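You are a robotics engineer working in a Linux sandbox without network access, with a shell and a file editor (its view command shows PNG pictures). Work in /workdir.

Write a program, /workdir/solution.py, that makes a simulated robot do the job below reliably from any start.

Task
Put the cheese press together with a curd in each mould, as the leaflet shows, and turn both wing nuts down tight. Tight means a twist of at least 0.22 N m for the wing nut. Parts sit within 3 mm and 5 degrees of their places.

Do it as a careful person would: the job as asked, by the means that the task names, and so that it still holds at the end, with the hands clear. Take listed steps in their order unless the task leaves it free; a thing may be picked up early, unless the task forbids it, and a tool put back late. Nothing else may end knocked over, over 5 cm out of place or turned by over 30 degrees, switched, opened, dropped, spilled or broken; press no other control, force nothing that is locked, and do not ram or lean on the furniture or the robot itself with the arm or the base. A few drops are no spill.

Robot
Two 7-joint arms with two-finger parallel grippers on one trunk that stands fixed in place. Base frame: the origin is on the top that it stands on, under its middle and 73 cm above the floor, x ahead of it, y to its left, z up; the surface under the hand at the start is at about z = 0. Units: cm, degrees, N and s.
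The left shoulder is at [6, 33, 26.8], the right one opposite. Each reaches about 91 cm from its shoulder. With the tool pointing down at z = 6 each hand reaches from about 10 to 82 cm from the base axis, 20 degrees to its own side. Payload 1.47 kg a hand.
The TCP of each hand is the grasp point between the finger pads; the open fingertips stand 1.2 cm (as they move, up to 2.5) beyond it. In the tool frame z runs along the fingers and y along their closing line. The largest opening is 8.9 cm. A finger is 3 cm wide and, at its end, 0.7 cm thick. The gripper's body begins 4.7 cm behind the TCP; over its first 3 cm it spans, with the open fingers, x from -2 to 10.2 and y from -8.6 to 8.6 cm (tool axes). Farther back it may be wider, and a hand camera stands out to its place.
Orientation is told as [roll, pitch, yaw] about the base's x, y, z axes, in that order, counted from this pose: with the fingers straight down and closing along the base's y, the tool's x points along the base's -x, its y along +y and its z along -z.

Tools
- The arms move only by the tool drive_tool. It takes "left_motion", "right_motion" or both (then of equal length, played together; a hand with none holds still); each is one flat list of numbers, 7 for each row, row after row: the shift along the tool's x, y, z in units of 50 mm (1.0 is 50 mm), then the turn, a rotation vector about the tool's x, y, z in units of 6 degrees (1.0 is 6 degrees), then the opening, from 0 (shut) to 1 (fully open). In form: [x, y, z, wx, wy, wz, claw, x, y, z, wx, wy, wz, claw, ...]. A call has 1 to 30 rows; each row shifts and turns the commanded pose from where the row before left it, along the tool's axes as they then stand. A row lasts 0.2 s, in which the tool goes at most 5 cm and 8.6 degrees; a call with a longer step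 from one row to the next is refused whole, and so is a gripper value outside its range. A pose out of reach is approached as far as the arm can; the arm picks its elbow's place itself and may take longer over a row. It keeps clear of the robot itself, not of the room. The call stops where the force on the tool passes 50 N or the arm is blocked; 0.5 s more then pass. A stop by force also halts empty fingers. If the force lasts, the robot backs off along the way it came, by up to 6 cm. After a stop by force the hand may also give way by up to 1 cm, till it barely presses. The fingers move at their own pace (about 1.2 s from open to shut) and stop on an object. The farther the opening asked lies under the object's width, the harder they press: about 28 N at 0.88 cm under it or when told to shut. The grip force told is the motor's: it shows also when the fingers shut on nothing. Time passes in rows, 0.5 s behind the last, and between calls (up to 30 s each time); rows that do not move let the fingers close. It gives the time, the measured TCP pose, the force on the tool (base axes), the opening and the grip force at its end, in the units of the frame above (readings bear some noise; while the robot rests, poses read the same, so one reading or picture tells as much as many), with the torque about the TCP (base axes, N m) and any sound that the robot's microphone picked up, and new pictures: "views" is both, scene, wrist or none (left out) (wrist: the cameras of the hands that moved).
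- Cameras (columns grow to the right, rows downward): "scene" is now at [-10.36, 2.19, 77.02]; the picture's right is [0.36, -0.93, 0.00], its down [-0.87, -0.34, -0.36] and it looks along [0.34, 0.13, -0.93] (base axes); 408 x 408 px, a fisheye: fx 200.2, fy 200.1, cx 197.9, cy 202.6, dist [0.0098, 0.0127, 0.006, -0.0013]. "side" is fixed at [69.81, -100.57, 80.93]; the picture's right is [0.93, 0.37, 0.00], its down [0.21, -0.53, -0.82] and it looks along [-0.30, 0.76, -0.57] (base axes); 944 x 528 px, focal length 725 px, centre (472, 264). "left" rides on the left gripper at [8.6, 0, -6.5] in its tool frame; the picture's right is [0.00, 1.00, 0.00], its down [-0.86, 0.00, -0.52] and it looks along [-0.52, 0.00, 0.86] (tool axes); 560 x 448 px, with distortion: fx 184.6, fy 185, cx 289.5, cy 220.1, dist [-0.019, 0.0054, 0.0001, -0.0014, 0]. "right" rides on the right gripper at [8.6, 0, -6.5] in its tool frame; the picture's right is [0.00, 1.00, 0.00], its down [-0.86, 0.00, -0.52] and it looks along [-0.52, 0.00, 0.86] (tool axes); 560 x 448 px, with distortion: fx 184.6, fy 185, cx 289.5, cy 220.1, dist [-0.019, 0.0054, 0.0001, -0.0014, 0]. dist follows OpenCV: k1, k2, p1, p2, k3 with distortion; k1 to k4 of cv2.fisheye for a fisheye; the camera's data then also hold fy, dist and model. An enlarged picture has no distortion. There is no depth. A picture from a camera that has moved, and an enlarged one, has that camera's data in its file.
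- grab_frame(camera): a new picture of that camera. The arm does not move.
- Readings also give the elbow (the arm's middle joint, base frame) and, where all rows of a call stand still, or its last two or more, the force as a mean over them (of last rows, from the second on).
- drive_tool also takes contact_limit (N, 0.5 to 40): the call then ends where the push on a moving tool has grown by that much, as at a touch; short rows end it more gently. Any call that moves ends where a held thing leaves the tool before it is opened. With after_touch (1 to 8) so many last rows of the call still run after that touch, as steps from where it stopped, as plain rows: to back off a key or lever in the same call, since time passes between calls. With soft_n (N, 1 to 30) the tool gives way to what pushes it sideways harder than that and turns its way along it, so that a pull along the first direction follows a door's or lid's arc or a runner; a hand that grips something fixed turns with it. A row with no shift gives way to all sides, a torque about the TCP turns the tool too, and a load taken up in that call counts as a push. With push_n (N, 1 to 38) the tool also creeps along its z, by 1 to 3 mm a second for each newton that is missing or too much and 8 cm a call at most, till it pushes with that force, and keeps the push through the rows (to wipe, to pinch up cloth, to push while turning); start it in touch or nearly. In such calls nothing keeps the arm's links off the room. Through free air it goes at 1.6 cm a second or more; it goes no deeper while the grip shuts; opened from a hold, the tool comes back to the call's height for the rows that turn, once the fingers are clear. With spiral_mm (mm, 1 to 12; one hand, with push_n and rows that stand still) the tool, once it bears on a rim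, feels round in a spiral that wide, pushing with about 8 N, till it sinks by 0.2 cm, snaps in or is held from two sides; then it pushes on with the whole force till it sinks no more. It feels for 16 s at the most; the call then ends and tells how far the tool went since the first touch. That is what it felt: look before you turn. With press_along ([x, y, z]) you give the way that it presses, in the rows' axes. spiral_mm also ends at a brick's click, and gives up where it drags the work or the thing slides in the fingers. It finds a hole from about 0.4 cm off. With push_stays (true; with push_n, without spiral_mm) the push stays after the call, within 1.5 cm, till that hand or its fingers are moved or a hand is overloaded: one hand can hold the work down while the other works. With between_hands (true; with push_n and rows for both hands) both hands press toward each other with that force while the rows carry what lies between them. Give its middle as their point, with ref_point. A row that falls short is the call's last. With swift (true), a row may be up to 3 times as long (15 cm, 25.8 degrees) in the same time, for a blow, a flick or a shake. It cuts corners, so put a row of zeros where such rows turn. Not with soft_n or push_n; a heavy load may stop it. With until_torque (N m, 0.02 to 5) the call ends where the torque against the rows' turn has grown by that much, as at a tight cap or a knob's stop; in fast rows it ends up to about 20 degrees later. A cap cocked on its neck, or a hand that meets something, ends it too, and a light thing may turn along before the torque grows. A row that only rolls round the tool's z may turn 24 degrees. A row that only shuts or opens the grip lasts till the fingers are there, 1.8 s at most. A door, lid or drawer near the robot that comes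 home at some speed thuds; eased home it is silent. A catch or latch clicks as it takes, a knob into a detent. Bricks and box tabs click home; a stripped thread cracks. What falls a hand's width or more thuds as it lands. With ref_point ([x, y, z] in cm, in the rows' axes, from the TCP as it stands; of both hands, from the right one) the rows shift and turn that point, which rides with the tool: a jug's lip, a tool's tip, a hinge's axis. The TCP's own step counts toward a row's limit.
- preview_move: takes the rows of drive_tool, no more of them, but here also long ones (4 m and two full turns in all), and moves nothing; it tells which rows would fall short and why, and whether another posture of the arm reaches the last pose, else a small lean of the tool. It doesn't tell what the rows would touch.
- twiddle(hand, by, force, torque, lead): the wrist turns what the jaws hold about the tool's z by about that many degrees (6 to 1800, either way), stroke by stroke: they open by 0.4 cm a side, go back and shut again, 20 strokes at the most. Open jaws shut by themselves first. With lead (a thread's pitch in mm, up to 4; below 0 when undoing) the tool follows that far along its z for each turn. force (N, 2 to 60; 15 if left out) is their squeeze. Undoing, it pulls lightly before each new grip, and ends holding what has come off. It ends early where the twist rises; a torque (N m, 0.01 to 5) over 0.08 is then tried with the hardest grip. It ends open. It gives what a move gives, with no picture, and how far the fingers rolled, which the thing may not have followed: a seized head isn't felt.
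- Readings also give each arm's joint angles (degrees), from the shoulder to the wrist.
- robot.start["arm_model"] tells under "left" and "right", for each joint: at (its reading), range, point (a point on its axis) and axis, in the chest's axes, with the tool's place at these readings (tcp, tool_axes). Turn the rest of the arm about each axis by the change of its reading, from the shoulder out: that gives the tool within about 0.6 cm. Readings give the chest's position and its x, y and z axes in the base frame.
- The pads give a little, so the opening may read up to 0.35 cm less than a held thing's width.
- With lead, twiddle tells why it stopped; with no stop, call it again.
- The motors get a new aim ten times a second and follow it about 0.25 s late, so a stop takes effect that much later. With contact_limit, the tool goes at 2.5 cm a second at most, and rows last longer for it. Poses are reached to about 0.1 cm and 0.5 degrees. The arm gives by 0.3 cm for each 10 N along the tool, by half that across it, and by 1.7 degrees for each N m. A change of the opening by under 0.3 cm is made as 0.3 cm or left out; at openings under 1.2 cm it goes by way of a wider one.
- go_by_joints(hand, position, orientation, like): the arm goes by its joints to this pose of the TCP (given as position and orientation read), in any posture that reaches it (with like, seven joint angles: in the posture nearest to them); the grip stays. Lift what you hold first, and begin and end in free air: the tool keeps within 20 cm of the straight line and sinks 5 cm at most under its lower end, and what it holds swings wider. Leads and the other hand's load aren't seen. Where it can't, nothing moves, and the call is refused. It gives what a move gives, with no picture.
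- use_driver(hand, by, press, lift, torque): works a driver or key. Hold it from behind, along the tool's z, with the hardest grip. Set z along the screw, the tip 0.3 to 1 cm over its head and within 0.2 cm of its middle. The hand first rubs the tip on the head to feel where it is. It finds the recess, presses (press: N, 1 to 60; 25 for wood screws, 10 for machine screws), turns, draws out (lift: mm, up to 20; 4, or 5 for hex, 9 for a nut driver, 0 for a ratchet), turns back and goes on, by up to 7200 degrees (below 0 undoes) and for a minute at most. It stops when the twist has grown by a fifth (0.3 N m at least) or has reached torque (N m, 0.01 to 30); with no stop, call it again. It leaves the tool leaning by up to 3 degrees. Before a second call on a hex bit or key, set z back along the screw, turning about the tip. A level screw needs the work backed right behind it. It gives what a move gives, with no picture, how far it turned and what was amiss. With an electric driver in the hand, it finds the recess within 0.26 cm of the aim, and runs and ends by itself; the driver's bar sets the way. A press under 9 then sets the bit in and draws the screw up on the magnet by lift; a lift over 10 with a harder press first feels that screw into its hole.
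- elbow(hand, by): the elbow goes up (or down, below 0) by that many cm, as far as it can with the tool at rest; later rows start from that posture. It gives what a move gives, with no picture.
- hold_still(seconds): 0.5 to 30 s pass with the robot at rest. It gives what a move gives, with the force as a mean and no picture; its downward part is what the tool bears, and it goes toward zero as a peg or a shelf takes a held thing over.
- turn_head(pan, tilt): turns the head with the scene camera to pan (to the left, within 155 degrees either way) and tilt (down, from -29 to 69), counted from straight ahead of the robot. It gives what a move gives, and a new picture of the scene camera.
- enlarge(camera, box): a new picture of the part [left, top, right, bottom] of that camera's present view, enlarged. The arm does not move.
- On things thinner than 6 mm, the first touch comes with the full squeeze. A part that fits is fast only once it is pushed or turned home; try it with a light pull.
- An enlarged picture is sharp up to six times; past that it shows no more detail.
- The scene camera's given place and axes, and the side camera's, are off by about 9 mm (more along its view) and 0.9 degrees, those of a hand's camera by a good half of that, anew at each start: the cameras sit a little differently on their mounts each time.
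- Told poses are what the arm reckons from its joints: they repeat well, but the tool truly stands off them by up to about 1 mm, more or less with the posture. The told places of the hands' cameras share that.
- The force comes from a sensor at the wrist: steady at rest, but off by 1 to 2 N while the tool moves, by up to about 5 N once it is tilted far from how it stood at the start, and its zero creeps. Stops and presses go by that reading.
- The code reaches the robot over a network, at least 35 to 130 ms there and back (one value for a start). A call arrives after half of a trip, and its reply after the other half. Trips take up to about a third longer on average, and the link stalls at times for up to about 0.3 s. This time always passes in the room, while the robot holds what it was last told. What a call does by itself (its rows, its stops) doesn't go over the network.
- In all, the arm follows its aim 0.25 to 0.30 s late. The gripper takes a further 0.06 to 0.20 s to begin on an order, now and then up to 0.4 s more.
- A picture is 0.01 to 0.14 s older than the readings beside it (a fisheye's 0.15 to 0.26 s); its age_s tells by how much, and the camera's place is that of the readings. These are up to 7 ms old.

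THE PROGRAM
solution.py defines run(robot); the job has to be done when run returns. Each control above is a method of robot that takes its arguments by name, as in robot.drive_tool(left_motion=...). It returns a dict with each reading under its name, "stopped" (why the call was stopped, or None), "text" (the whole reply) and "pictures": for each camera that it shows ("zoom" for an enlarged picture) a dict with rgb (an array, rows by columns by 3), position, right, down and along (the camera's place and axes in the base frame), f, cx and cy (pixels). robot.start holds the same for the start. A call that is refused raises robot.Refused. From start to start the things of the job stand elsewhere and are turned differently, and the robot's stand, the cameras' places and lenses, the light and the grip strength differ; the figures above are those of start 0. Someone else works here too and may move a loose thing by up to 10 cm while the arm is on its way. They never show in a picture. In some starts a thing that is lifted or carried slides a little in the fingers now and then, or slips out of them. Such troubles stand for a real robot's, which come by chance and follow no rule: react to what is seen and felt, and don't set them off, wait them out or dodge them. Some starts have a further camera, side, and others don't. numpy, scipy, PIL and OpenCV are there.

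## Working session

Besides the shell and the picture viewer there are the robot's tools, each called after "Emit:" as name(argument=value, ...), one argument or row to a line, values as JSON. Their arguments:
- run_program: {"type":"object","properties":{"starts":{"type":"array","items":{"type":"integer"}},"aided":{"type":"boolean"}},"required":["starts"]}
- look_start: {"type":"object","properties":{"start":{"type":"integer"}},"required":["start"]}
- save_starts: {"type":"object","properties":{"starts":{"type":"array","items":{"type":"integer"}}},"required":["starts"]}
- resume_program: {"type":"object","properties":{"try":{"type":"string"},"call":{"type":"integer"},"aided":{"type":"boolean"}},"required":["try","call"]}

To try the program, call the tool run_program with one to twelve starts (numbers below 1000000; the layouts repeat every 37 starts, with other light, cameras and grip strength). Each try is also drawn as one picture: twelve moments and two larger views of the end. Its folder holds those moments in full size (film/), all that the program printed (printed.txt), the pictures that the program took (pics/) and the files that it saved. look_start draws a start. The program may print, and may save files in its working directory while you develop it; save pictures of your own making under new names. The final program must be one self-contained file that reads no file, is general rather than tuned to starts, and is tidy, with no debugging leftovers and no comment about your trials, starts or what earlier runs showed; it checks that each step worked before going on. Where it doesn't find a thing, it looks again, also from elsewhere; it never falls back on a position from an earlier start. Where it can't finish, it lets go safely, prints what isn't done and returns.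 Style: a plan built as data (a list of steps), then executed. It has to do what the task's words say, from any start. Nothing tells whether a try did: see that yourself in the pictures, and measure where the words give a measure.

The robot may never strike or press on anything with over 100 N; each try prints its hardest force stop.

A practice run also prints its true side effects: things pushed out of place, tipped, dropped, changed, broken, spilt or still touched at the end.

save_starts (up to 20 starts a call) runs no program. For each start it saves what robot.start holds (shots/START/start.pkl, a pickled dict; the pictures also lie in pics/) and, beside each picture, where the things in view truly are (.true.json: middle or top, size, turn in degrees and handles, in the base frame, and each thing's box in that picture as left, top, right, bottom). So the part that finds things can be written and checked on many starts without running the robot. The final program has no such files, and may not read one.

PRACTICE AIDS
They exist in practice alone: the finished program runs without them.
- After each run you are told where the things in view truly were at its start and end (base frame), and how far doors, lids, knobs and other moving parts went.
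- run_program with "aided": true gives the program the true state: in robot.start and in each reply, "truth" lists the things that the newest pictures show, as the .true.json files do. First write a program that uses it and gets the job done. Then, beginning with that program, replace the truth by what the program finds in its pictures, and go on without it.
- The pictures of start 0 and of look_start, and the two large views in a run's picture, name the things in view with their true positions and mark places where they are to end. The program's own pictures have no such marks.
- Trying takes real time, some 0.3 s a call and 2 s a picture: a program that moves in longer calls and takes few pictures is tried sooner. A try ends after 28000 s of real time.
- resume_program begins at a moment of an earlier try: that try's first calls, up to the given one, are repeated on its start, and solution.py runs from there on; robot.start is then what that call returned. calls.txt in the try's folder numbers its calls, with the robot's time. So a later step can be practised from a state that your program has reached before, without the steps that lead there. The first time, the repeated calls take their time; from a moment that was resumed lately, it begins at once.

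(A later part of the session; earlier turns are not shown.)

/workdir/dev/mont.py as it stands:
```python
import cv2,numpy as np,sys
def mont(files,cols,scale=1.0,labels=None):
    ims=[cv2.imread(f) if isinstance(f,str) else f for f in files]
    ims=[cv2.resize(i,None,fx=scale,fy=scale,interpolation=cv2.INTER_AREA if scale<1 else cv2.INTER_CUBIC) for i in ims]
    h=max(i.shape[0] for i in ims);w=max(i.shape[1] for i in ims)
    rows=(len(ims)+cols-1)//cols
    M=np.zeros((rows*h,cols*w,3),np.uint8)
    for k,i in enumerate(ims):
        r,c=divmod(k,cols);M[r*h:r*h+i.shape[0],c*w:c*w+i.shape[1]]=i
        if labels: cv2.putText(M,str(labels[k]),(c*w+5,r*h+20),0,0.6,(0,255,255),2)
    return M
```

```bash
cd /workdir && cp src_bak14/c_fit.py src/ && cat src/f_grasp.py src/i_run.py; cat dev/redo.py
```

```text
# ---------------------------------------------------------------- choosing a grasp

STANDOFF = 9.0          # how far behind a grasp the hand stops to look
HOVER = 3.2             # how far above its place a held part is lined up
RELEASE_SLACK = 0.45    # how far each finger opens to let go


def raised(frame, height):
    return pose(Z * height) @ frame


def backed(frame, distance):
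    return frame @ pose(-Z * distance)


def nearest(arms, place):
    return min(arms, key=lambda arm: np.linalg.norm(place - arm.shoulder))


class Bench:
    """What is known to be on the table."""

    def __init__(self, mat):
        self.mat = Thing(MAT, mat)
        self.fixtures = [Thing(LEAFLET, mat), Thing(MAST, pose()), *(Thing(COLUMN, pose((6, y, 0))) for y in (33, -33))]
        self.things = []

    def loose(self, kind):
        return [thing for thing in self.things if thing.kind is kind and not thing.placed]

    def missing(self, kind):
        return kind.count - sum(thing.kind is kind for thing in self.things)

    def besides(self, *left_out):
        return [thing for thing in self.things + self.fixtures if thing not in left_out]

    def gap(self, points, room, obstacles):
        """The smallest gap, up to 2 cm, between points that need some room and the obstacles."""
        room = np.broadcast_to(room, points.shape[:-1]).ravel()
        points = points.reshape(-1, 3)
        near_low, near_high = points - room[:, None] - 2, points + room[:, None] + 2
        lowest, highest, smallest = near_low.min(0), near_high.max(0), 2.0
        for thing in obstacles:
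            corners = carry(thing.pose, thing.kind.shape.corners)
            low, high = corners.min(0), corners.max(0)
            if (lowest < high).all() and (highest > low).all():
                near = ((near_low < high) & (near_high > low)).all(1)
                smallest = min(smallest, (thing.distance(points[near]) - room[near]).min(initial=2))
        return smallest

    def hand_gap(self, frames, opening, obstacles):
        """The same for the hand in some poses; below zero also if it would touch the mat or the table."""
        _, points, room = hand_model(round(opening, 1))
        points = np.array([carry(frame, points) for frame in frames])
        if (points[0, :, 2] - room - floor_under(self.mat, points[0])).min() < 0.07:
            return -1.0
        return self.gap(points, room, obstacles)

    def arm_clears(self, arm, *frames):
        """Whether the wrist and the forearm behind a leaning hand keep clear of the press."""
        press = [thing for thing in self.things if thing.placed]
        return all(self.gap(*arm.forearm(frame), press) > 0 for frame in frames if lean(frame) < 165)

    def allows(self, arm, *frames):
        return all(map(arm.may_reach, frames)) and self.arm_clears(arm, *frames)

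    def overhang(self, points):
        """How far points lie past where the table must reach: under the robot, and a little beyond the mat's ends."""
        past_mat = np.abs(carry(inverse(self.mat.pose), points)[:, 0]) - MAT_HALF[0]
        return max(0, np.minimum(np.abs(points[:, 1]) - 38, past_mat - 1.5).max())

    def free_spots(self, thing, near):
        """Upright poses on the mat with room all round, the ones nearest a place first."""
        shape, others, spots = thing.kind.shape, self.besides(thing), []
        needed, wanted, angles = (2, 5, (0, 90)) if thing.kind.long else (5, 12, (0,))
        around = circle(needed, 0.5)
        for x, y, angle in itertools.product(np.arange(-38, 39, 2.0), np.arange(-13.5, 14, 1.5), angles):
            spot = self.mat.pose @ pose((x, y, MAT_TOP), turn(Z * angle))
            if (floor_under(self.mat, carry(spot, np.r_[0.9 * shape.corners, around])).all()
                    and self.gap(carry(spot, np.r_[shape.probes[1], around]), 0, others) > 1):
                open_air = min(other.distance(spot[None, :3, 3] + Z)[0] for other in others)
                spots.append((np.linalg.norm(spot[:3, 3] - near) - 3 * min(open_air, wanted), spot))
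        chosen = []
        for _, spot in sorted(spots, key=lambda entry: entry[0]):
            if all(np.linalg.norm(spot[:3, 3] - other[:3, 3]) > 7 for other in chosen):
                chosen.append(spot)
        return chosen[:3]


@dataclass
class Goal:
    """Where a part is to go."""
    pose: np.ndarray
    rise: float = 6.0       # it comes down from this far above
    drop: float = 0.6       # it may be let go this far above
    lean: float = 62.0      # the hand may lean this far
    turns: tuple = ()       # the ways in which it may be turned there, if not just those onto itself
    final: bool = False     # it is the part's place in the press


def standing(kind, spot):
    """The goal of standing on a spot, facing any way. A squat part may be let go tilted, as it rocks upright."""
    corners = kind.shape.corners
    foot = corners[corners[:, 2] < 0.05, 1].max()
    axis = spin(kind.pinches[0].frame)[:3, 1]
    rim = pose(np.cross(axis, Z) * foot)
    tilted = rim @ spin(axis * 30) @ inverse(rim)
    turns = [spin(Z * angle) for angle in range(0, 360, 180 if kind.long else 15)]
    squat = foot > 0.65 * kind.shape.middle[2] and not kind.long
    return Goal(spot, turns=(*turns, *(one @ tilted for one in turns if squat)))


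@dataclass
class Grasp:
    cost: float
    arm: Arm
    thing: Thing
    pinch: Pinch
    hold: np.ndarray        # the part's pose in the tool frame
    opening: float
    taken: np.ndarray       # the turn onto itself by which the part's pose is counted when it is taken...
    put: np.ndarray         # ... and the turn of the goal by which it is put down
    drop: float
    origin: np.ndarray = None   # where the tool took it

    @property
    def tool(self):
        """The tool's pose when it closes on the part."""
        return self.thing.pose @ unrolling(self.thing.pose, self.pinch.askew) @ self.taken @ inverse(self.hold)


@functools.cache
def holds(kind):
    """The ways to hold a part, cheapest first: (cost, pinch, the tool's pose in the part's frame)."""
    found, abouts = [], (0,) if kind.round else (0, 180)
    for rank, pinch in enumerate(kind.pinches):
        for pitch in {sign * pitch for pitch in pinch.pitches for sign in (-1, 1)}:
            asides = (0, -pinch.aside, pinch.aside) if 30 < abs(pitch) <= 120 else (0,)
            for (order, depth), about, aside in itertools.product(enumerate(pinch.depths), abouts, asides):
                tool = (pose(pinch.middle) @ spin(pinch.frame) @ spin(Z * about) @ spin(Y * pitch)
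                        @ pose(axes=DOWN) @ pose((aside, 0, depth - fingertip(pinch.width))))
                if kind.shape.distance(carry(tool, hand_model(round(pinch.width + 0.3, 1))[1])).min() > -0.04:
                    found.append((2 * rank + 0.06 * abs(pitch) + 0.6 * order + 0.5 * abs(aside), pinch, tool))
    return sorted(found, key=lambda entry: entry[0])


def symmetries(kind, frame):
    """The turns of a part onto itself that are worth trying, if it stands so."""
    level = heading(frame[2, :2]) if kind.round and lean(frame) > 2 else 0
    any_way = kind.round and lean(frame) < 60
    turns = [spin(Z * (level + angle)) for angle in range(0, 360, 15 if any_way else 180)]
    if kind.flips and lean(frame) > 45:
        turns += [one @ turned_over(kind) for one in turns]
    return turns


def unrolling(frame, limit):
    """The turn about its z, up to a limit, that makes a lying part's x level."""
    roll = wrap(2 * heading((frame[2, 1], frame[2, 0]))) / 2 if 45 < lean(frame) < 135 else 0
    return spin(-Z * np.clip(roll, -limit, limit))


def posture_cost(arm, tool):
    distance, *_, tilt_x, tilt_y, twist = arm.coordinates(tool)
    folded = max(0, 25 - arm.coordinates(backed(tool, 24.7))[0])
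    stretched = max(0, distance - 40)
    return 0.03 * np.hypot(tilt_x, tilt_y) + 0.6 * (twist / 150) ** 4 + (stretched / 16) ** 2 + (folded / 6) ** 2


def ways_to_take(bench, arms, thing, pinch, tool):
    """For each arm, the ways in which it can close on a part with this hold: (cost, symmetry, opening)."""
    ways, others = {arm: [] for arm in arms}, bench.besides(thing)
    if pinch.scoops and pinch.askew and np.ptp(floor_under(bench.mat, carry(thing.pose, thing.kind.shape.corners))):
        return ways     # over the mat's edge it would roll away from the fingers
    for symmetry in symmetries(thing.kind, thing.pose):
        at = thing.pose @ unrolling(thing.pose, pinch.askew) @ symmetry @ tool
        able = [arm for arm in arms if lean(at) > 118 and bench.allows(arm, at, backed(at, STANDOFF))]
        if not able or bench.hand_gap([at], pinch.width, others) < 0.05:
            continue
        for slack in (0.9, 0.5):
            opening = min(pinch.width + 2 * slack, FULL_OPENING)
            approach = [backed(at, distance) for distance in (0, 1.2, 3, 6, STANDOFF)]
            gap = bench.hand_gap(approach, opening, others)
            if gap > 0.15 and bench.hand_gap(approach[:2], opening, [thing]) > 0.1:
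                # Cloths and other clutter lie beside the mat, so the hand keeps to it where it can.
                off_mat = max(0, MAT.shape.distance(carry(inverse(bench.mat.pose), backed(at, 2)[:3, 3]) * [1, 1, 0]))
                cost = 2 * max(0, 1.2 - gap) + 0.9 - slack + 2 * abs(at[2, 1]) + 0.4 * off_mat
                for arm in able:
                    ways[arm].append((cost + posture_cost(arm, at), symmetry, opening))
                break
    return ways


def ways_to_put(bench, arms, thing, pinch, tool, goal):
    """For each arm, the ways in which it can leave a part at a goal: (cost, symmetry, drop)."""
    ways, others = {arm: [] for arm in arms}, bench.besides(thing)
    opening = min(pinch.width + 2 * RELEASE_SLACK, FULL_OPENING)
    widths, drops = (pinch.width, opening), np.r_[np.arange(0, goal.drop, 0.15), goal.drop]
    limit = 20 if pinch.makeshift else goal.lean
    for symmetry in goal.turns or symmetries(thing.kind, goal.pose):
        at = goal.pose @ symmetry @ tool
        able = [arm for arm in arms if lean(at) > 180 - limit and bench.allows(arm, at, raised(at, goal.rise))]
        if not able or bench.hand_gap([raised(at, goal.drop)], opening, others) < 0.12:
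            continue
        drop = next((drop for drop in drops
                     if all(bench.hand_gap([raised(at, drop)], width, others) > 0.12 for width in widths)), None)
        if drop is not None:
            gap = bench.hand_gap([raised(at, drop + up) for up in (1.2, 3, 5, 7.5, 10, 13)], opening, others)
            for arm in able if gap > 0.2 else ():
                cost = posture_cost(arm, at) + 2 * max(0, 1.2 - gap) + 1.5 * drop / (goal.drop + 0.1)
                ways[arm].append((cost + 30 * (1 - abs(symmetry[2, 2])), symmetry, drop))
    return ways


def on_its_side(kind, spot, bearing, roll=0):
    """A part laid on a spot, with its top toward a bearing."""
    frame = pose(spot[:3, 3], turn(Z * (bearing + 90)) @ turn(X * 90) @ turn(Z * roll)) @ pose(-kind.shape.middle)
    return raised(frame, spot[2, 3] - carry(frame, kind.shape.corners)[:, 2].min())


def grasps(bench, arms, thing, goal):
    """Grasps that bring a thing to a goal without a collision, cheapest first."""
    found = []
    for base_cost, pinch, tool in holds(thing.kind):
        found.sort(key=lambda grasp: grasp.cost)
        while found and found[0].cost < base_cost + 2.5:
            yield found.pop(0)
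        if goal.final and pinch.makeshift:
            continue
        takes = ways_to_take(bench, arms, thing, pinch, tool)
        able = [arm for arm in arms if takes[arm]]
        puts = ways_to_put(bench, able, thing, pinch, tool, goal) if able else {}
        for arm in able:
            pairs = []
            for (take_cost, taken, opening), (put_cost, put, drop) in itertools.product(takes[arm], puts[arm]):
                twist = wrap(heading((thing.pose @ taken)[:3, 1]) - heading((goal.pose @ put)[:3, 1]))
                pairs.append(Grasp(base_cost + take_cost + put_cost + abs(twist) / 400, arm, thing, pinch,
                                   inverse(tool), opening, taken, put, drop))
            found += sorted(pairs, key=lambda grasp: grasp.cost)[:12:4]
    yield from sorted(found, key=lambda grasp: grasp.cost)


def can_move(bench, arms, thing, goal, supposed, frame):
    """Whether a hand could bring a thing to a goal, if it or another thing lay in this pose."""
    present, supposed.pose = supposed.pose, frame
    found = any(grasps(bench, arms, thing, goal))
    supposed.pose = present
    return found


def waypoints(bench, arms, spots):
    """(thing, goal) pairs that lay a thing where it can be stood up, or else a nut so that it rolls flat."""
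    for (thing, spot), aside in itertools.product(spots, (45, -45, 0, 90, -90)):
        arm = nearest(arms, spot[:3, 3])
        laid = on_its_side(thing.kind, spot, heading(arm.shoulder - spot[:3, 3]) + aside)
        if not thing.kind.long and can_move(bench, [arm], thing, standing(thing.kind, spot), thing, laid):
            yield thing, Goal(laid, drop=0.15 if thing.kind is NUT else 0.6)
    for roll, (thing, spot), bearing in itertools.product((35, -35, 55, -55), spots, (180, 90, -90, 0)):
        if thing.kind is NUT and abs(thing.pose[2, 0]) > 0.4:
            yield thing, Goal(on_its_side(NUT, spot, bearing, roll), drop=0.3)


def clearings(bench, arms, things, goal):
    """(neighbour, goal) pairs that set a loose neighbour a little aside, so that one of these things can be taken."""
    for distance, thing, other in itertools.product((2, 4), things, bench.things):
        body = carry(other.pose, other.kind.shape.probes[2])
        if other.placed or other is thing or lean(other.pose) > 2 or thing.distance(body).min() > 3:
            continue
        for shift in circle(distance, 0, count=12):
            frame = pose(shift) @ other.pose
            if (floor_under(bench.mat, frame[:3, 3] + circle(2.5, 0)).all() and frame[2, 3] > MAT_TOP / 2
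                    and bench.gap(body + shift, 0, bench.besides(other)) > 0.8
                    and can_move(bench, arms, thing, goal, other, frame)):
                yield other, Goal(frame)


def ways_out(bench, arms, thing, body, goal):
    """The ways in which a thing could slide into the open: (cost, bearing, distance)."""
    on_mat, long = body[:, 2].min() > MAT_TOP / 2, thing.kind.long
    bearings = heading(thing.pose[:3, 0]) + np.array([0, 180]) if long else np.arange(0, 360, 15)
    for bearing, distance in itertools.product(bearings, (4, 9, 14, 19) if long else (4,)):
        shift = turn(Z * bearing) @ X * distance
        past_edge = (np.abs(carry(inverse(bench.mat.pose), body + shift))[:, :2] - MAT_HALF).max(1)
        room = -past_edge.max() if on_mat else past_edge.min()
        gap = bench.gap(np.array([body + shift / 2, body + shift]), 0, bench.besides(thing))
        if long:
            pushed = pose(shift) @ thing.pose
            fit = room > -3 and gap > -0.2 and can_move(bench, arms, thing, replace(goal, final=False), thing, pushed)
        else:
            fit = room > 0 and gap > 0.2 and past_edge.mean() < 8
        if fit and bench.overhang(body + shift) <= bench.overhang(body):
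            yield distance / 4 - min(room, 3) - gap, bearing, distance


def pushes(bench, thing, body, bearing, distance):
    """The tool's tracks that push a thing from behind: (cost, poses)."""
    along, across = (turn(Z * bearing) @ axis for axis in (X, Y))
    behind = thing.middle + along * (((body - thing.middle) @ along).min() - 1.4)
    track = behind + np.outer(np.linspace(0, distance + 0.75, 2 + distance), along)
    swept = track + np.outer((1.6, -1.6), across)[:, None] - 0.8 * along
    track[:, 2] = max(floor_under(bench.mat, swept).max() + 0.2, body[:, 2].max() - 1.2) + fingertip(0)
    steadiness = min(np.ptp(body @ across) / np.ptp(body @ along), 3)
    for side in (-90, 90):
        frames = [pose(place, turn(Z * (bearing + side)) @ DOWN) for place in track]
        if bench.hand_gap([raised(frames[0], height) for height in (0, 3, 6)], 0, [thing]) > 0.1:
            yield -0.5 * steadiness, frames


def fingerholds(bench, thing, body):
    """Tool poses in which the shut fingertips bear on a low thing near its middle, best first: (cost, pose)."""
    found = []
    for radius, bearing, facing in itertools.product((0.4, 1, 1.6, 2), range(0, 360, 20), range(0, 360, 20)):
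        tool = pose(thing.middle + turn(Z * bearing) @ X * radius, turn(Z * facing) @ DOWN)
        outside = (np.abs(carry(inverse(tool), body))[:, :2] - (1.5, 0.65)).max(1)
        first_met = np.argmax(body[:, 2] - 3 * np.maximum(outside, 0))
        off_middle = np.linalg.norm((body[first_met] - thing.middle)[:2])
        if np.ptp(body[:, 2]) < 3 and outside[first_met] < -0.15 and off_middle < 2.4:
            tool[2, 3] = body[first_met, 2] + fingertip(0)
            gap = bench.hand_gap([raised(tool, height) for height in (0, 3, 6)], 0, bench.besides(thing))
            if gap > 0.1:
                found.append((2 * off_middle + outside[first_met] - 2 * min(gap, 0.6), tool))
    return sorted(found, key=lambda entry: entry[0])[:8]


def slides(bench, arms, thing, goal):
    """Ways to slide a thing with the shut fingers: (cost, arm, first and last tool pose, whether from on top)."""
    body = carry(thing.pose, np.r_[thing.kind.shape.corners, thing.kind.shape.probes[2]])
    on_top = [] if thing.kind.long else fingerholds(bench, thing, body)
    for way_cost, bearing, distance in ways_out(bench, arms, thing, body, goal):
        steps = np.outer(np.arange(distance + 1), turn(Z * bearing) @ X)
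        tracks = [(cost, frames, False) for cost, frames in pushes(bench, thing, body, bearing, distance)]
        tracks += [(cost + 6, [pose(step) @ tool for step in steps], True) for cost, tool in on_top]
        for cost, frames, drags in tracks:
            down = [raised(frames[0], height) for height in (3, 6, STANDOFF)]
            able = [arm for arm in arms if bench.allows(arm, frames[0], frames[-1])]
            if able and bench.hand_gap(frames + down, 0, bench.besides(thing)) > 0.1:
                for arm in able:
                    yield way_cost + cost + posture_cost(arm, frames[0]), arm, frames[0], frames[-1], drags


def run(robot):
    worker, attempts, setbacks, trouble = Worker(robot, PLAN), collections.Counter(), [], None
    while worker.undone():
        step = worker.undone()[0]
        if attempts[step] == ATTEMPTS or len(setbacks) == SETBACKS or REPEATS in map(setbacks.count, setbacks):
            break
        attempts[step] += 1
        try:
            if trouble:
                worker.recover(trouble)
                trouble = None
            if worker.undone()[:1] == [step]:
                worker.perform(step)
                dump(worker, f"{PLAN.index(step):02d}" if step.name in worker.built else f"r{_N[0]}")  # dev
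        except Exception as error:
            trouble = error
            setbacks.append(f"At {step.name}: {error}")
            print(setbacks[-1])
            note("TROUBLE", error, "" if isinstance(error, Trouble) else traceback.format_exc()[-600:]); dump(worker, f"t{_N[0]}")  # dev
    worker.stand_down()
    left = ", ".join(step.name for step in worker.undone())
    print(f"Not done: {left}." if left else "The press is put together and both wing nuts are tight.")
# replays the perception of a run of the final build from its own pictures
import sys,glob,json;sys.path.insert(0,'/workdir/dev')
exec(compile(''.join(open(f).read() for f in sorted(glob.glob('/workdir/src/[a-i]_*.py'))+['/workdir/dev/hooks.py']),'s','exec'))
from pics import table
def note(*a): print(*[f'{x:.2f}' if isinstance(x,(float,np.floating)) else x for x in a])
def SHOW(*a): pass
class R: pass
def vw(f,arm,opening=8.9):
    c=json.load(open(f[:-4]+'.json'));c['rgb']=cv2.imread(f)[...,::-1].copy();v=View(c,arm.correction,arm.side);v.hand=[(hand_model(opening)[0],v.tool,.12)];return v
def redo(run,mat,left,right):
    T=table(run);r=R();r.start=pickle.load(open(f'/workdir/shots/{int(run.split("start")[1])%37}/start.pkl','rb'));w=Worker(r,PLAN);L,Rr=w.arms;K=list(T)
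    for a in w.arms:
        a.reaches=lambda *way,a=a: all(map(a.may_reach,way));a.move=a.grip=lambda *x,**k:None
    w.park=lambda a:None
    f=iter([vw(T[K[0]],L),vw(T[K[1]],Rr)]);w.close_look=lambda *a,**k:next(f)
    w.find_the_mat=lambda:find_mat([vw(T[k],L) for k in mat])
    V=[vw(T[k],L) for k in K if left[0]<=k<=left[1]]+[vw(T[k],Rr) for k in K if right[0]<=k<=right[1]];w.survey=lambda:V
    w.get_bearings(PLAN[0]);return w,T,V
```

```bash
cd /workdir && cat src/c_fit.py
```

```text
# ---------------------------------------------------------------- pictures

TONE_SCALE = 1000


class View:
    """An undistorted picture, its camera, and the things known to stand in the way."""

    def __init__(self, picture, correction, side):
        left, _, right = np.linalg.svd(np.array([picture[k] for k in ("right", "down", "along")]).T)
        self.told = pose(picture["position"], left @ right)
        self.rgb, self.side = picture["rgb"], side
        self.focal, self.centre = picture["f"], np.array([picture["cx"], picture["cy"]]) - 0.5
        self.tone = np.uint16(TONE_SCALE * cv2.GaussianBlur(np.sqrt(np.float32(self.rgb) + 8), (0, 0), 0.7))
        self.tool, self.hand, self.shares = self.told @ inverse(CAMERA), [], None
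        self.correct(correction)

    def correct(self, correction):
        self.frame = self.told @ correction
        self.eye = self.frame[:3, 3]

    def project(self, points):
        local = (points - self.eye) @ self.frame[:3, :3]
        depth = np.maximum(local[..., 2], 1e-3)
        return local[..., :2] / depth[..., None] * self.focal + self.centre, depth

    def inside(self, pixels, margin=2):
        return ((pixels >= margin) & (pixels <= np.array(self.rgb.shape[1::-1]) - 1 - margin)).all(-1)

    def open_to(self, points, obstacles):
        """Which points are in the picture and hidden by none of the (shape, pose, growth) obstacles."""
        free = self.inside(self.project(points)[0])
        for shape, frame, grow in [*self.hand, *obstacles]:
            to_middle = carry(frame, shape.middle) - self.eye
            rays = unit(points - self.eye)
            near = free & (np.linalg.norm(np.cross(rays, to_middle), axis=1) < shape.reach + 0.5)
            if near.any():
                back = inverse(frame)
                free[near] = ~shape.hides(carry(back, points[near]), carry(back, self.eye), grow)
        return free

    def edges_across(self, pixels, normals, reach):
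        """The three strongest edges within reach pixels of each point: offsets and strengths."""
        step = max(0.7, reach / 14)
        offsets = np.arange(-np.ceil(reach / step) - 2, np.ceil(reach / step) + 3) * step
        line = pixels[:, None] + offsets[:, None] * normals[:, None]
        along = (normals[:, ::-1] * [1, -1])[:, None] * max(1.2, step)
        profile = sum(1.0 * cv2.remap(self.tone, np.float32(line + k * along), None, cv2.INTER_LINEAR,
                                      borderMode=cv2.BORDER_REPLICATE) for k in (-1, 0, 1)) / (3 * TONE_SCALE)
        slope = np.linalg.norm(profile[:, 2:] - profile[:, :-2], axis=2)
        before, peak, after = slope[:, :-2], slope[:, 1:-1], slope[:, 2:]
        strength = np.where((peak > before) & (peak >= after), peak, 0)
        place = offsets[2:-2] + step * (after - before) / np.maximum(2 * (2 * peak - before - after), 1e-6)
        best = np.argsort(-strength, axis=1)[:, :3]
        return np.take_along_axis(place, best, 1), np.take_along_axis(strength, best, 1)


def match_edges(shape, frame, views, obstacles, reach):
    """For each visible edge point: it, the direction across its edge, the size of a pixel there, its say
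    (less where edges crowd in the picture), and the distances to the picture's edges nearby with their strengths."""
    found = []
    for view in views:
        points = carry(frame, shape.outline(carry(inverse(frame), view.eye)))
        seen = view.open_to(points, [(shape, frame, -0.03), *obstacles])
        if seen.sum() < 4:
            continue
        points, tangents = points[seen], shape.tangents[seen] @ frame[:3, :3].T
        pixels, depth = view.project(points)
        normals = unit(view.project(points + 0.01 * tangents)[0] - pixels)[:, ::-1] * [1, -1]
        size = depth / view.focal
        across = np.c_[normals, -((pixels - view.centre) * normals).sum(1) / view.focal] @ view.frame[:3, :3].T
        offsets, strengths = view.edges_across(pixels, normals, max(2.5, reach / np.median(size)))
        apart = cdist(pixels, pixels, "sqeuclidean") * (size[:, None] / (0.4 * shape.step)) ** 2
        say = 1.1 / np.exp(-0.5 * np.minimum(apart, 30, dtype=np.float32)).sum(1)
        found.append((points, across, size, say, offsets * size[:, None], strengths))
    return [np.concatenate(column) for column in zip(*found)]


@dataclass
class Fit:
    pose: np.ndarray
    support: float          # the share of the visible edges that were found
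    count: int              # the number of visible edge points
    colour: float = 1.0     # the share of the visible surface that has the right colour

    @property
    def trust(self):
        return self.support * self.colour * min(1, self.count / 30)

    @property
    def close_trust(self):
        """The same from close by, where the hand's shadow dulls the colours."""
        return self.support * self.colour ** 0.4 * min(1, self.count / 20)


def fit_edges(shape, frame, views, obstacles=(), play=(2, 2, 2, 20, 20, 20), axes=np.eye(3), pivot=None, reach=0.6):
    """Moves a shape until its edges lie on those of the pictures.

    play is how far it is expected to shift (cm) and turn (degrees) along and about axes through its point pivot.
    """
    start, basis, pivot = frame, np.kron(np.eye(2), axes), shape.middle if pivot is None else pivot
    stiffness = basis @ np.diag(1 / np.r_[play[:3], np.radians(play[3:])] ** 2) @ basis.T
    support, count = 0.0, 0
    for width in [w for w in (2, 1.2, 0.8, 0.6, 0.4, 0.3) if w <= reach] + [0.2, 0.12]:
        matches = match_edges(shape, frame, views, obstacles, width)
        if not matches:
            return Fit(start, 0.0, 0)
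        points, across, size, say, offsets, strengths = matches
        middle = carry(frame, pivot)
        slopes = np.c_[across, np.cross(points - middle, across)]
        gone = np.r_[middle - carry(start, pivot), np.radians(turn_vector(frame[:3, :3] @ start[:3, :3].T))]
        trust = strengths ** 2 / (strengths ** 2 + 0.35 ** 2)
        step = np.zeros(6)
        for spread in np.linspace(0.6, 0.3, 6) * width:
            misses = offsets - (slopes @ step)[:, None]
            weights = trust * np.sqrt(strengths) * np.exp(-0.5 * (misses / np.hypot(spread, 0.5 * size)[:, None]) ** 2)
            weights = weights * (say / (weights.sum(1) + 0.3) / (0.06 ** 2 + (1.5 * size) ** 2))[:, None]
            step = np.linalg.solve(slopes.T * weights.sum(1) @ slopes + stiffness,
                                   slopes.T @ (weights * offsets).sum(1) - stiffness @ gone)
        frame = pose(middle + step[:3], turn(np.degrees(step[3:]))) @ pose(-middle) @ frame
        close = np.abs(offsets - (slopes @ step)[:, None]) < np.hypot(0.05, 0.8 * size)[:, None]
        support, count = np.average((trust * close).max(1), weights=say), round(say.sum())
    return Fit(frame, support, count)


def find_fingers(view):
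    """Where in its own frame a hand's camera sees the middle between the open fingers, or None."""
    view.hand = []
    shifts = itertools.product(np.arange(-1.4, 1.5, 0.7), np.arange(-1.2, 1.3, 0.6), (-1.3, 0, 1.3))
    fits = [fit_edges(FINGER_ENDS, view.tool @ pose(shift), [view], play=(1, 1, 1, 0.5, 0.5, 0.5)) for shift in shifts]
    fit = max(fits, key=lambda fit: fit.support)
    note("fingers", differences(np.array([view.tool, fit.pose]))[0], fit.support, fit.count)  # dev
    return carry(inverse(view.frame) @ fit.pose, FINGER_ENDS.middle) if fit.support > 0.8 else None


def calibrate(views, fingers):
    """How a hand's camera truly sits, from where it sees the fingers and from the features its pictures share."""
    def mount(values):
        if fingers is None:
            return pose(values[:3], turn(values[3:]))
        return pose(carry(inverse(CAMERA), FINGER_ENDS.middle), turn(values[3:])) @ pose(-fingers)

    sift, matcher = cv2.SIFT_create(900, contrastThreshold=0.008, enable_precise_upscale=True), cv2.BFMatcher()
    features = []
    for view in views:
        keys, descriptors = sift.detectAndCompute(cv2.cvtColor(view.rgb, cv2.COLOR_RGB2GRAY), None)
        rays = np.c_[(np.array([key.pt for key in keys]) - view.centre) / view.focal, np.ones(len(keys))]
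        above_hand = rays[:, 1] < 0.16
        features.append((unit(rays[above_hand]), descriptors[above_hand]))
    pairs = [(i, j, features[i][0][best.queryIdx], features[j][0][best.trainIdx])
             for i, j in itertools.combinations(range(len(views)), 2)
             for best, second in matcher.knnMatch(features[i][1], features[j][1], k=2)
             if best.distance < 0.75 * second.distance]
    if len(pairs) < 40:
        return mount(np.zeros(6))
    first, second, first_rays, second_rays = map(np.array, zip(*pairs))
    told = np.array([view.told for view in views])

    def misses(values, kept, spread):
        frames = told @ mount(values)
        baseline = frames[second, :3, 3] - frames[first, :3, 3]
        ray_a = np.einsum("nij,nj->ni", frames[first, :3, :3], first_rays)
        ray_b = np.einsum("nij,nj->ni", frames[second, :3, :3], second_rays)
        plane_a, plane_b = np.cross(baseline, ray_a), np.cross(baseline, ray_b)
        pixels = (plane_a * ray_b).sum(1) / np.sqrt((plane_a ** 2 + plane_b ** 2).sum(1)) * views[0].focal
        return np.r_[pixels[kept] / spread, values / 0.6]

    values, everything = np.zeros(6), np.ones(len(pairs), bool)
    for limit in (10, 4, 2, 1.2):
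        kept = np.abs(misses(values, everything, 1)[:-6]) < limit
        values = least_squares(misses, values, args=(kept, limit / 4), loss="cauchy").x
    return mount(values)
```

```bash
cd /workdir && cat dev/hooks.py dev/pics.py; ls runs | tail -50 | tr '\n' ' '; ls runs/051*/ | head -40
```

```text
# ---- dev hooks
import pickle, time, traceback, os
np.set_printoptions(precision=2,suppress=True,linewidth=250)
_F=None;_T0=time.time();_W=None;_N=[0]
def note(*a):
    global _F
    if _F is None:_F=open('out.txt','w')
    c=_W.link.reply['clock'] if _W else 0
    print(f'{c:6.1f} #{_N[0]}',*[f'{x:.2f}' if isinstance(x,(float,np.floating)) else x for x in a],file=_F,flush=True)
def DEBUG(kind,rated,g): note('  detect',kind.name,' '.join(f'({f.trust:.2f} n{f.count} {f.pose[:3,3].round().astype(int)} {lean(f.pose):.0f})' for f in sorted(rated,key=lambda f:-f.trust)[:4]))
REC=[];_S={};DELTA=False
def SHOW(view,kind,fr,tag=''):
    mid=carry(fr,kind.shape.middle);ax=turn(Z*heading(view.tool[:3,0]));T=_TRUTH.get('now',[])
    if T:
        arm=_W.arms[view.side<0];REC.append(dict(call=_N[0],kind=kind.name,tag=tag,pose=fr,mid=mid,tool=view.tool,aim=arm.aim,side=view.side,truth=[{k:t[k] for k in('name','centre','yaw','tilt')} for t in T],corr=arm.correction))
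    im=_S.get(id(view))
    if im is None or im[0] is not view: _S.clear();im=_S[id(view)]=(view,view.rgb[...,::-1].copy(),_N[0])
    sh=kind.shape;P=carry(fr,sh.outline(carry(inverse(fr),view.eye)));ok=view.open_to(P,[(sh,fr,-.03)])
    for u in view.project(P[ok])[0]: cv2.circle(im[1],tuple(np.round(u*16).astype(int).tolist()),14,(255,0,255),-1,cv2.LINE_AA,4)
    cv2.imwrite(f'ov_{im[2]:04d}.jpg',im[1])
_TRUTH={}
def truth_of(w,thing):
    T=[t for t in _TRUTH.get('now',[]) if np.linalg.norm(np.array(t['centre'])-thing.middle)<1.5 and t['name'].split()[-1][:4] in thing.kind.name+' round']
    note('  truth',thing.middle,[(t['name'],t['centre'],t['foot_top_z'],t['tilt'],t['yaw']) for t in T])
class Counted:
    def __init__(s,r): s._r=r;s.start=r.start;s.Refused=r.Refused
    def __getattr__(s,k):
        f=getattr(s._r,k)
        def g(**kw):
            _N[0]+=1;r=f(**kw)
            if k=='enlarge': _SIDES[_N[0]]=kw['camera']
            if k=='enlarge' and _W and DELTA:
                a=[a for a in _W.arms if a.name==kw['camera']][0];note('  delta',differences(np.array([pose(a.aim[:3,3]),pose(a.pose[:3,3])]))[0,:3],turn_vector(a.pose[:3,:3]@a.aim[:3,:3].T))
            if r.get('truth'): _TRUTH['now']=r['truth']['things'] if isinstance(r['truth'],dict) else r['truth']
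            if k=='preview_move' and 'fall short' in r['text']: note('  preview',r['text'][:150].replace('\n',' '))
            elif k not in('preview_move','enlarge') and r.get('stopped'): note('  stop',r['stopped'][:70])
            return r
        return g
KINDS={k.name:k for k in(BASE,*PARTS)}
def dump(w,tag):
    b=w.bench
    if not w.built: return
    pickle.dump(dict(call=_N[0],sides=_SIDES,tag=tag,key=KEY(w.link.reply),mat=b.mat.pose,things=[(t.kind.name,t.pose,t.placed) for t in b.things],built={k:b.things.index(t) for k,t in w.built.items()},
        arms=[dict(correction=a.correction,bias=a.bias,aim=a.aim,claw=a.claw,lens={**a.lens,'rgb':np.zeros(a.lens['rgb'].shape[:2]+(0,),np.uint8)}) for a in w.arms]),open(f'state_{tag}.pkl','wb'))
    note('=====',tag)
    if REC: pickle.dump(REC,open('rec.pkl','wb'))
def KEY(r): return np.r_[r['left_joint angles'],r['right_joint angles'],r['left_position'],r['right_position'],r['clock']/10]
def find_state(robot):
    import glob
    if robot.start['clock']<1: return None
    best=min(((np.abs(d['key']-KEY(robot.start)).max(),i,d) for i,f in enumerate(sorted(glob.glob('/workdir/runs/*/state_*.pkl'))[::-1][:400]) for d in [pickle.load(open(f,'rb'))] if 'key' in d),key=lambda e:e[:2])
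    note('resume',best[0],best[2]['tag']);return best[2]
def restore(robot,d):
    robot.start=dict(robot.start);robot.start['pictures']={n:a['lens'] for n,a in zip(('left','right'),d['arms'])}
    robot.start['pictures']={n:{**p,'rgb':np.zeros(p['rgb'].shape[:2]+(3,),np.uint8)} for n,p in robot.start['pictures'].items()};w=_Worker(robot,PLAN);w.bench=Bench(d['mat']);w.bench.things=[Thing(KINDS[n],p,pl) for n,p,pl in d['things']];w.built={k:w.bench.things[i] for k,i in d['built'].items()}
    w.built[PLAN[0].name]=w.built['base']
    for a,x in zip(w.arms,d['arms']): a.__dict__.update(x)
    _N[0]=d['call'];return w

_SIDES={};_Worker=Worker;_run=run
def begin(robot):
    global _W
    robot=Counted(robot);d=find_state(robot)
    _W=restore(robot,d) if d else _Worker(robot,PLAN)
    return _W
import sys,glob,cv2,re;sys.path.insert(0,'/workdir/dev')
from mont import mont
# usage: pics.py cols scale run lo hi  : the program's own pictures between two calls
def table(run):
    calls=[int(l.split()[0]) for l in open(f'/workdir/runs/{run}/calls.txt') if 'enlarge' in l]
    fs=sorted(glob.glob(f'/workdir/runs/{run}/pics/*_zoom.png'),key=lambda f:int(f.split('/')[-1].split('_')[0]))
    return dict(zip(calls,fs))
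if __name__=='__main__':
    T=table(sys.argv[3]);c=[k for k in T if int(sys.argv[4])<=k<=int(sys.argv[5])]
    cv2.imwrite('/tmp/m.jpg',mont([T[k] for k in c],int(sys.argv[1]),float(sys.argv[2]),c),[1,88]);print([T[k].split('/')[-1] for k in c])
044_start40 044_start44 044_start45 044_start47 044_start56 044_start57 044_start67 044_start68 044_start71 045_start71 046_start71 047_start41 047_start42 047_start46 047_start48 047_start49 047_start50 047_start51 047_start53 047_start54 047_start55 047_start59 047_start60 048_start55 049_start46 050_start108 050_start43 050_start52 050_start58 050_start61 050_start62 050_start63 050_start64 050_start65 050_start66 050_start69 050_start70 051_start58 052_start72 052_start73 052_start74 052_start75 052_start76 052_start77 052_start78 052_start79 052_start80 052_start81 052_start82 052_start83 calls.txt
film
film.png
out.txt
ov_0915.jpg
ov_0918.jpg
ov_0926.jpg
ov_0929.jpg
ov_0937.jpg
ov_0940.jpg
ov_0948.jpg
ov_0951.jpg
ov_0959.jpg
ov_0962.jpg
ov_0970.jpg
ov_0973.jpg
ov_0981.jpg
ov_0984.jpg
ov_0992.jpg
ov_0995.jpg
ov_1003.jpg
ov_1006.jpg
ov_1014.jpg
ov_1017.jpg
ov_1025.jpg
ov_1028.jpg
ov_1036.jpg
ov_1039.jpg
ov_1047.jpg
ov_1050.jpg
ov_1058.jpg
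ov_1061.jpg
ov_1069.jpg
ov_1072.jpg
ov_1080.jpg
ov_1083.jpg
ov_1091.jpg
ov_1094.jpg
ov_1102.jpg
ov_1105.jpg
```

```bash
cd /workdir && cat src/d_find.py; cat src/h_plan.py
```

```text
# ---------------------------------------------------------------- finding things

# Colours as seen beside the mat's green: log red/green, log blue/green and log brightness, with their spreads.
COLOURS = {"green": ((0, 0, 0), (0.08, 0.06, 0.4)),
           "table": ((0.58, -0.16, 0.14), (0.05, 0.07, 0.22)),
           "brown": ((0.63, -0.15, 0.13), (0.05, 0.07, 0.22)),
           "dark": ((0.58, -0.06, -0.3), (0.08, 0.07, 0.3)),
           "pale": ((0.49, -0.14, 0.58), (0.05, 0.06, 0.33)),
           "cream": ((0.36, 0.04, 0.75), (0.05, 0.05, 0.35)),
           "grey": ((0.33, 0.14, 0.6), (0.05, 0.05, 0.5)),
           "blue": ((0.1, 0.35, 0), (0.14, 0.11, 0.6)),
           "red": ((1.15, 0.03, -0.4), (0.27, 0.15, 0.5)),
           "brass": ((0.58, -0.7, 0.1), (0.13, 0.27, 0.7))}


@dataclass(eq=False)
class Thing:
    kind: Kind
    pose: np.ndarray
    placed: bool = False

    @property
    def middle(self):
        return carry(self.pose, self.kind.shape.middle)

    def distance(self, points):
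        return self.kind.shape.distance(carry(inverse(self.pose), points))


def as_obstacles(things):
    return [(thing.kind.shape, thing.pose, 0.08) for thing in things]


def is_green(rgb):
    red, green, blue = np.moveaxis(rgb.astype(np.float32), -1, 0)
    return (green > 1.18 * red + 2) & (green > 1.02 * blue)


def colour_shares(view):
    """For each colour, how surely (0 to 255) each pixel has it; and under "edge", how surely an edge runs there."""
    if view.shares is None:
        rgb = cv2.GaussianBlur(view.rgb, (0, 0), 0.8).astype(np.float32)
        green = is_green(rgb)
        mat = np.median(rgb[green], axis=0) if green.mean() > 0.01 else rgb.mean() * np.array([0.5, 0.72, 0.6])
        logs = np.log((rgb + 4) / (mat + 4))
        features = np.stack([logs[..., 0] - logs[..., 1], logs[..., 2] - logs[..., 1], logs[..., 1]], -1)
        odds = {name: (1 + (((features - np.float32(mean)) / np.float32(spread)) ** 2).sum(-1) / 4) ** -3.5
                for name, (mean, spread) in COLOURS.items()}
        best = np.max(list(odds.values()), axis=0) + 1e-3
        view.shares = {name: np.uint8(255.9 * odds[name] / best) for name in odds}
        slope = sum(cv2.Sobel(view.tone, cv2.CV_32F, *way, scale=1 / TONE_SCALE) ** 2
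                    for way in ((1, 0), (0, 1))).sum(-1)
        view.shares["edge"] = np.uint8(255.9 * cv2.GaussianBlur(slope / (slope + 25), (0, 0), 1.0))
    return view.shares


def find_mat(views):
    """The pose of the mat, roughly, or None if the pictures do not show all of it."""
    grid = np.stack(np.meshgrid(np.arange(0, 85, 0.5), np.arange(-100, 100, 0.5), MAT_TOP, indexing="ij"), -1)[:, :, 0]
    green = np.any([is_green(cv2.remap(cv2.GaussianBlur(view.rgb, (0, 0), 1), np.float32(view.project(grid)[0]),
                                       None, cv2.INTER_LINEAR)) for view in views], axis=0)
    green = ndimage.binary_opening(green)
    labels, count = ndimage.label(ndimage.binary_dilation(green, iterations=8))
    if count == 0:
        return None
    green &= labels == 1 + np.argmax(ndimage.sum(green, labels, range(1, count + 1)))
    middle, sides, angle = cv2.minAreaRect(np.float32(grid[green][:, :2]))
    if np.abs(np.sort(sides)[::-1] / 2 - MAT_HALF).max() > 3:
        return None
    return pose((*middle, 0), turn(Z * ((angle + 90 * (sides[1] > sides[0])) % 180)))


def floor_under(mat, points):
    return MAT_TOP * (np.abs(carry(inverse(mat.pose), points)[..., :2]) < MAT_HALF).all(-1)


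class Hull:
    """A box of space that tells, for each colour, how well all pictures agree on that colour at each place."""

    CELL = 0.4

    def __init__(self, views, low, high, colours, things=()):
        self.low = np.asarray(low, float)
        axes = [np.arange(a, b, self.CELL, dtype=np.float32) for a, b in zip(low, high)]
        self.places = np.stack(np.meshgrid(*axes, indexing="ij"), -1)
        flat = self.places.reshape(len(axes[0]), -1, 3)
        colours = {*colours, "edge"}
        sums = {colour: np.zeros(flat.shape[:2], np.float32) for colour in colours}
        counts = np.full(flat.shape[:2], 0.7, np.float32)
        for view in views:
            pixels = np.array([np.float32(view.project(row)[0]) for row in flat])
            clear = np.ones(view.rgb.shape[:2], np.float32)
            for shape, frame, _ in [*view.hand, *as_obstacles(things)]:
                for solid in shape.solids:
                    outline = np.clip(view.project(carry(frame, solid.corners))[0], -3000, 3000)
                    cv2.fillConvexPoly(clear, cv2.convexHull(np.int32(outline)), 0.15 * (frame is not view.tool))
            counts += cv2.remap(clear, pixels, None, cv2.INTER_NEAREST)
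            for colour in colours:
                evidence = clear * np.log1p(np.float32(colour_shares(view)[colour]) / 32) / np.log(9)
                sums[colour] += cv2.remap(np.float32(evidence), pixels, None, cv2.INTER_LINEAR)
        self.volumes = {colour: np.pad((sums.pop(colour) / counts).reshape(self.places.shape[:3])[1:-1, 1:-1, :-1] ** 2,
                                       ((1, 1), (1, 1), (0, 1))) for colour in colours}
        for thing in things:
            self.carve(thing)

    def cells(self, points):
        return tuple(np.clip(np.rint((points[..., k] - self.low[k]) / self.CELL).astype(int), 0, size - 1)
                     for k, size in enumerate(self.places.shape[:3]))

    def carve(self, thing, colours=None):
        """Forgets what a thing accounts for."""
        corners = carry(thing.pose, thing.kind.shape.corners)
        low, high = self.cells(corners.min(0) - 0.6), self.cells(corners.max(0) + 0.6)
        region = tuple(slice(a, b + 1) for a, b in zip(low, high))
        taken = thing.distance(self.places[region]) < 0.5
        for colour in self.volumes.keys() - {"edge"} if colours is None else colours:
            self.volumes[colour][region][taken] = 0

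    def guesses(self, kind, mat, random):
        """Poses in which a part would fill its colour well: bred from many ways for it to stand or lie."""
        volume, shape = self.volumes[kind.colour], kind.shape
        inner, outer, rim = (points - shape.middle for points in shape.probes)
        edges = self.volumes["edge"] * ndimage.maximum_filter(volume, 3)
        radii = np.sqrt((inner ** 2).sum(1).mean() - (inner ** 2).mean(0)) + 0.3

        def spread(points, places, axes):
            return places[:, None] + points @ axes.transpose(0, 2, 1)

        def settle(places, axes, share):
            low = spread(rim, places, axes)
            height = (low[..., 2] - floor_under(mat, low)).min(1)
            return places - np.outer(height * ((random.random(len(places)) < share) | (height < 0)), Z)

        def merit(places, axes):
            return (volume[self.cells(spread(inner, places, axes))].mean(1)
                    - 0.8 * volume[self.cells(spread(outer, places, axes))].mean(1)
                    + 2 * edges[self.cells(spread(rim, places, axes))].mean(1))

        count = 5000
        contrast = np.maximum(volume - ndimage.uniform_filter(volume, (25, 25, 1)), 0)
        weights = (contrast ** 3 * ndimage.maximum_filter(edges, 5)).ravel().astype(float) + 1e-15
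        seeds = self.places.reshape(-1, 3)[random.choice(len(weights), count, p=weights / weights.sum())]
        axes = (turn(np.outer(random.uniform(0, 360, count), Z))
                @ turn(np.outer(random.choice([0, 0, 0, 0, 20, -20, 90, 90, 110, 180], count), X)))
        places = settle(seeds - np.einsum("nij,nj->ni", axes, random.choice(inner, count)), axes, 0.7)
        merits = np.concatenate(list(map(merit, np.split(places, 5), np.split(axes, 5))))
        for step in (1.5, 1.2, 1.0, 0.8, 0.6, 0.5, 0.4, 0.3, 0.25, 0.2):
            order = np.argsort(-merits)
            niches = np.c_[np.floor(places[order] / 4), np.rint(axes[order, :, 2])]
            best = order[np.sort(np.unique(niches, axis=0, return_index=True)[1])[:round(10 + 40 * step)]]
            parents = np.repeat(best, 30)
            sway = random.normal(0, step, (len(parents), 3)) * (random.random((len(parents), 3)) < 0.4)
            new_axes = axes[parents] @ turn(np.degrees(sway / radii))
            shifts = random.normal(0, step, (len(parents), 3)) * [0.7, 0.7, 0.4]
            new_places = settle(places[parents] + shifts, new_axes, 0.5)
            places, axes = np.r_[places[best], new_places], np.r_[axes[best], new_axes]
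            merits = np.r_[merits[best], merit(new_places, new_axes)]
        chosen = []
        for k in np.argsort(-merits)[:400]:
            new = all(np.linalg.norm(places[k] - places[j]) > 2 or axes[k, :, 2] @ axes[j, :, 2] < 0.85 for j in chosen)
            if new and merits[k] > max(0.06, 0.6 * merits.max()):
                chosen.append(k)
        return [pose(places[k], axes[k]) @ pose(-shape.middle) for k in chosen[:6]]


def colour_match(kind, frame, views, obstacles):
    """The share of a part's visible surface that has its colour, if it stands so."""
    points, shares = carry(frame, kind.shape.probes[0]), [[0.5]]
    for view in views:
        columns, rows = np.rint(view.project(points[view.open_to(points, obstacles)])[0]).astype(int).T
        shares.append(np.sqrt((colour_shares(view)[kind.colour][rows, columns] + 0.3) / 255.3))
    return float(np.concatenate(shares).mean())


def turned_over(kind):
    return pose(kind.shape.middle) @ spin(X * 180) @ pose(-kind.shape.middle)


def height_above_floor(kind, frame, mat):
    rim = carry(frame, np.r_[kind.shape.corners, kind.shape.probes[2]])
    return (rim[:, 2] - floor_under(mat, rim)).min()


def tidy(kind, frame, mat):
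    """A measured pose made exact: right way up if the part has no top, upright and resting if it nearly is."""
    middle = kind.shape.middle
    if kind.flips and lean(frame) > 90:
        frame = frame @ turned_over(kind)
    if lean(frame) < 4 and abs(frame[2, 0]) * kind.shape.reach < 0.25:
        frame = pose(carry(frame, middle), turn(swing(frame[:3, 2], Z)) @ frame[:3, :3]) @ pose(-middle)
    height = height_above_floor(kind, frame, mat)
    return pose(-Z * height * (abs(height) < 0.35)) @ frame


def in_sight(views, point):
    """Whether at least two pictures take in a point."""
    return sum(view.inside(view.project(point)[0], 10) for view in views) > 1


def best_views(views, kind, frame, others):
    """The pictures that show a part best, all by one hand: the two arms differ by a millimetre or two."""
    if len(views) < 2:
        return views
    points, obstacles = carry(frame, kind.shape.probes[2]), as_obstacles(others)
    worth = {view: view.open_to(points, obstacles).mean() / np.sum((view.eye - points.mean(0)) ** 2) for view in views}
    ranked = sorted(filter(worth.get, views), key=worth.get, reverse=True)
    by_hand = [[view for view in ranked if view.side == side][:6] for side in (-1, 1)]
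    return max(by_hand, key=lambda group: sum(map(worth.get, group)))


def examine(kind, guess, views, others, **options):
    """Fits a part to the pictures near a guess, and checks its colour, which counts for less beside long edges."""
    views, obstacles = best_views(views, kind, guess, others), as_obstacles(others)
    fit = fit_edges(kind.shape, guess, views, obstacles, **options)
    return replace(fit, colour=colour_match(kind, fit.pose, views, obstacles) ** (0.4 if kind.long else 1))


def best_fit(kind, guesses, views, others, **options):
    """Tries guesses, the likeliest first, until one fits the same pictures well."""
    best, views = None, best_views(views, kind, guesses[0], others)
    for guess in guesses:
        fit = examine(kind, guess, views, others, **options)
        if best is None or fit.close_trust > best.close_trust + 0.05:
            best = fit
        if best.support > (0.82 if kind.long else 0.75) or best.count < 30:
            break
    return best


def slid(kind, frame, least=1):
    """A long part's pose shifted along its length: most of its edges would look the same there."""
    return [frame @ pose(X * way * distance) for distance in np.arange(least, 11) for way in (1, -1) if kind.long]


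def could_rest(thing, mat, others):
    """Whether a thing can lie so: not in the table or in another thing, nor high in the air."""
    body = carry(thing.pose, thing.kind.shape.probes[0])
    gaps = np.array([other.distance(body) for other in others])
    height = height_above_floor(thing.kind, thing.pose, mat)
    borne = height < 3 or any(other.kind.colour and gap.min() < 1 for other, gap in zip(others, gaps))
    return height > -1.2 and borne and (gaps < 0).mean(1).max() < 0.1


def detect(kind, count, hull, views, mat, known):
    """Up to count more things of a kind, besides the known ones."""
    random, found = np.random.default_rng(len(known)), []
    for _ in range(count + 3):
        guesses = hull.guesses(kind, mat, random)
        if kind is MOULD:
            guesses += [guess @ turned_over(kind) for guess in guesses if lean(guess) > 60]
        rated = [examine(kind, guess, views, known + found, reach=0.8) for guess in guesses]
        DEBUG(kind, rated, guesses)  # dev
        before = len(found)
        for fit in sorted(rated, key=lambda fit: (0.3 - fit.trust) * fit.count):
            thing = Thing(kind, tidy(kind, fit.pose, mat))
            if len(found) < count and fit.trust > 0.52 and could_rest(thing, mat, known + found):
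                found.append(thing)
                hull.carve(thing)
        if len(found) == count or not guesses:
            break
        if len(found) == before:
            hull.carve(Thing(kind, guesses[0]), [kind.colour])
    return found


# ---------------------------------------------------------------- the plan

TIGHT = 0.75    # N m: well over the 0.22 asked for, as a nut loses some twist while the other is turned
ATTEMPTS = 15   # at each step
SETBACKS = 20   # in all
REPEATS = 6     # of one and the same setback


def on_rods(name, kind, x, z):
    return Place(name, kind, "base", x, z, ROD_TOP - z)


PLAN = [Survey("finding the parts"),
        Place("the pan", PAN, "base", 0, RECESS_FLOOR, BASE_TOP - RECESS_FLOOR),
        Place("the mould holder", HOLDER, "the pan", 0, FLOOR, 2 - FLOOR),
        *(Place(f"mould {n}", MOULD, "the mould holder", x, 0, 1.0) for n, x in enumerate(MOULDS, 1)),
        *(Place(f"curd {n}", CURD, f"mould {n}", 0, FLOOR, 6.5 - FLOOR) for n in (1, 2, 3)),
        *(Place(f"plunger {n}", PLUNGER, f"mould {n}", 0, FLOOR + 4.2, 2.3 - FLOOR) for n in (1, 2, 3)),
        *(on_rods(f"spacer {n}", SPACER, x, BASE_TOP) for n, x in enumerate(RODS, 1)),
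        on_rods("the guide bar", GUIDE_BAR, 0, BASE_TOP + 8),
        on_rods("the press bar", PRESS_BAR, 0, STEMS_TOP),
        *(on_rods(f"washer {n}", WASHER, x, STEMS_TOP + 1.8) for n, x in enumerate(RODS, 1)),
        *(on_rods(f"wing nut {n}", NUT, x, ROD_TOP - PLAIN_TIP) for n, x in enumerate(RODS, 1)),
        *(RunDown(f"running down wing nut {n}", f"wing nut {n}") for n in (2, 1)),
        Tighten("tightening the wing nuts", ("wing nut 1", "wing nut 2"), TIGHT)]
```

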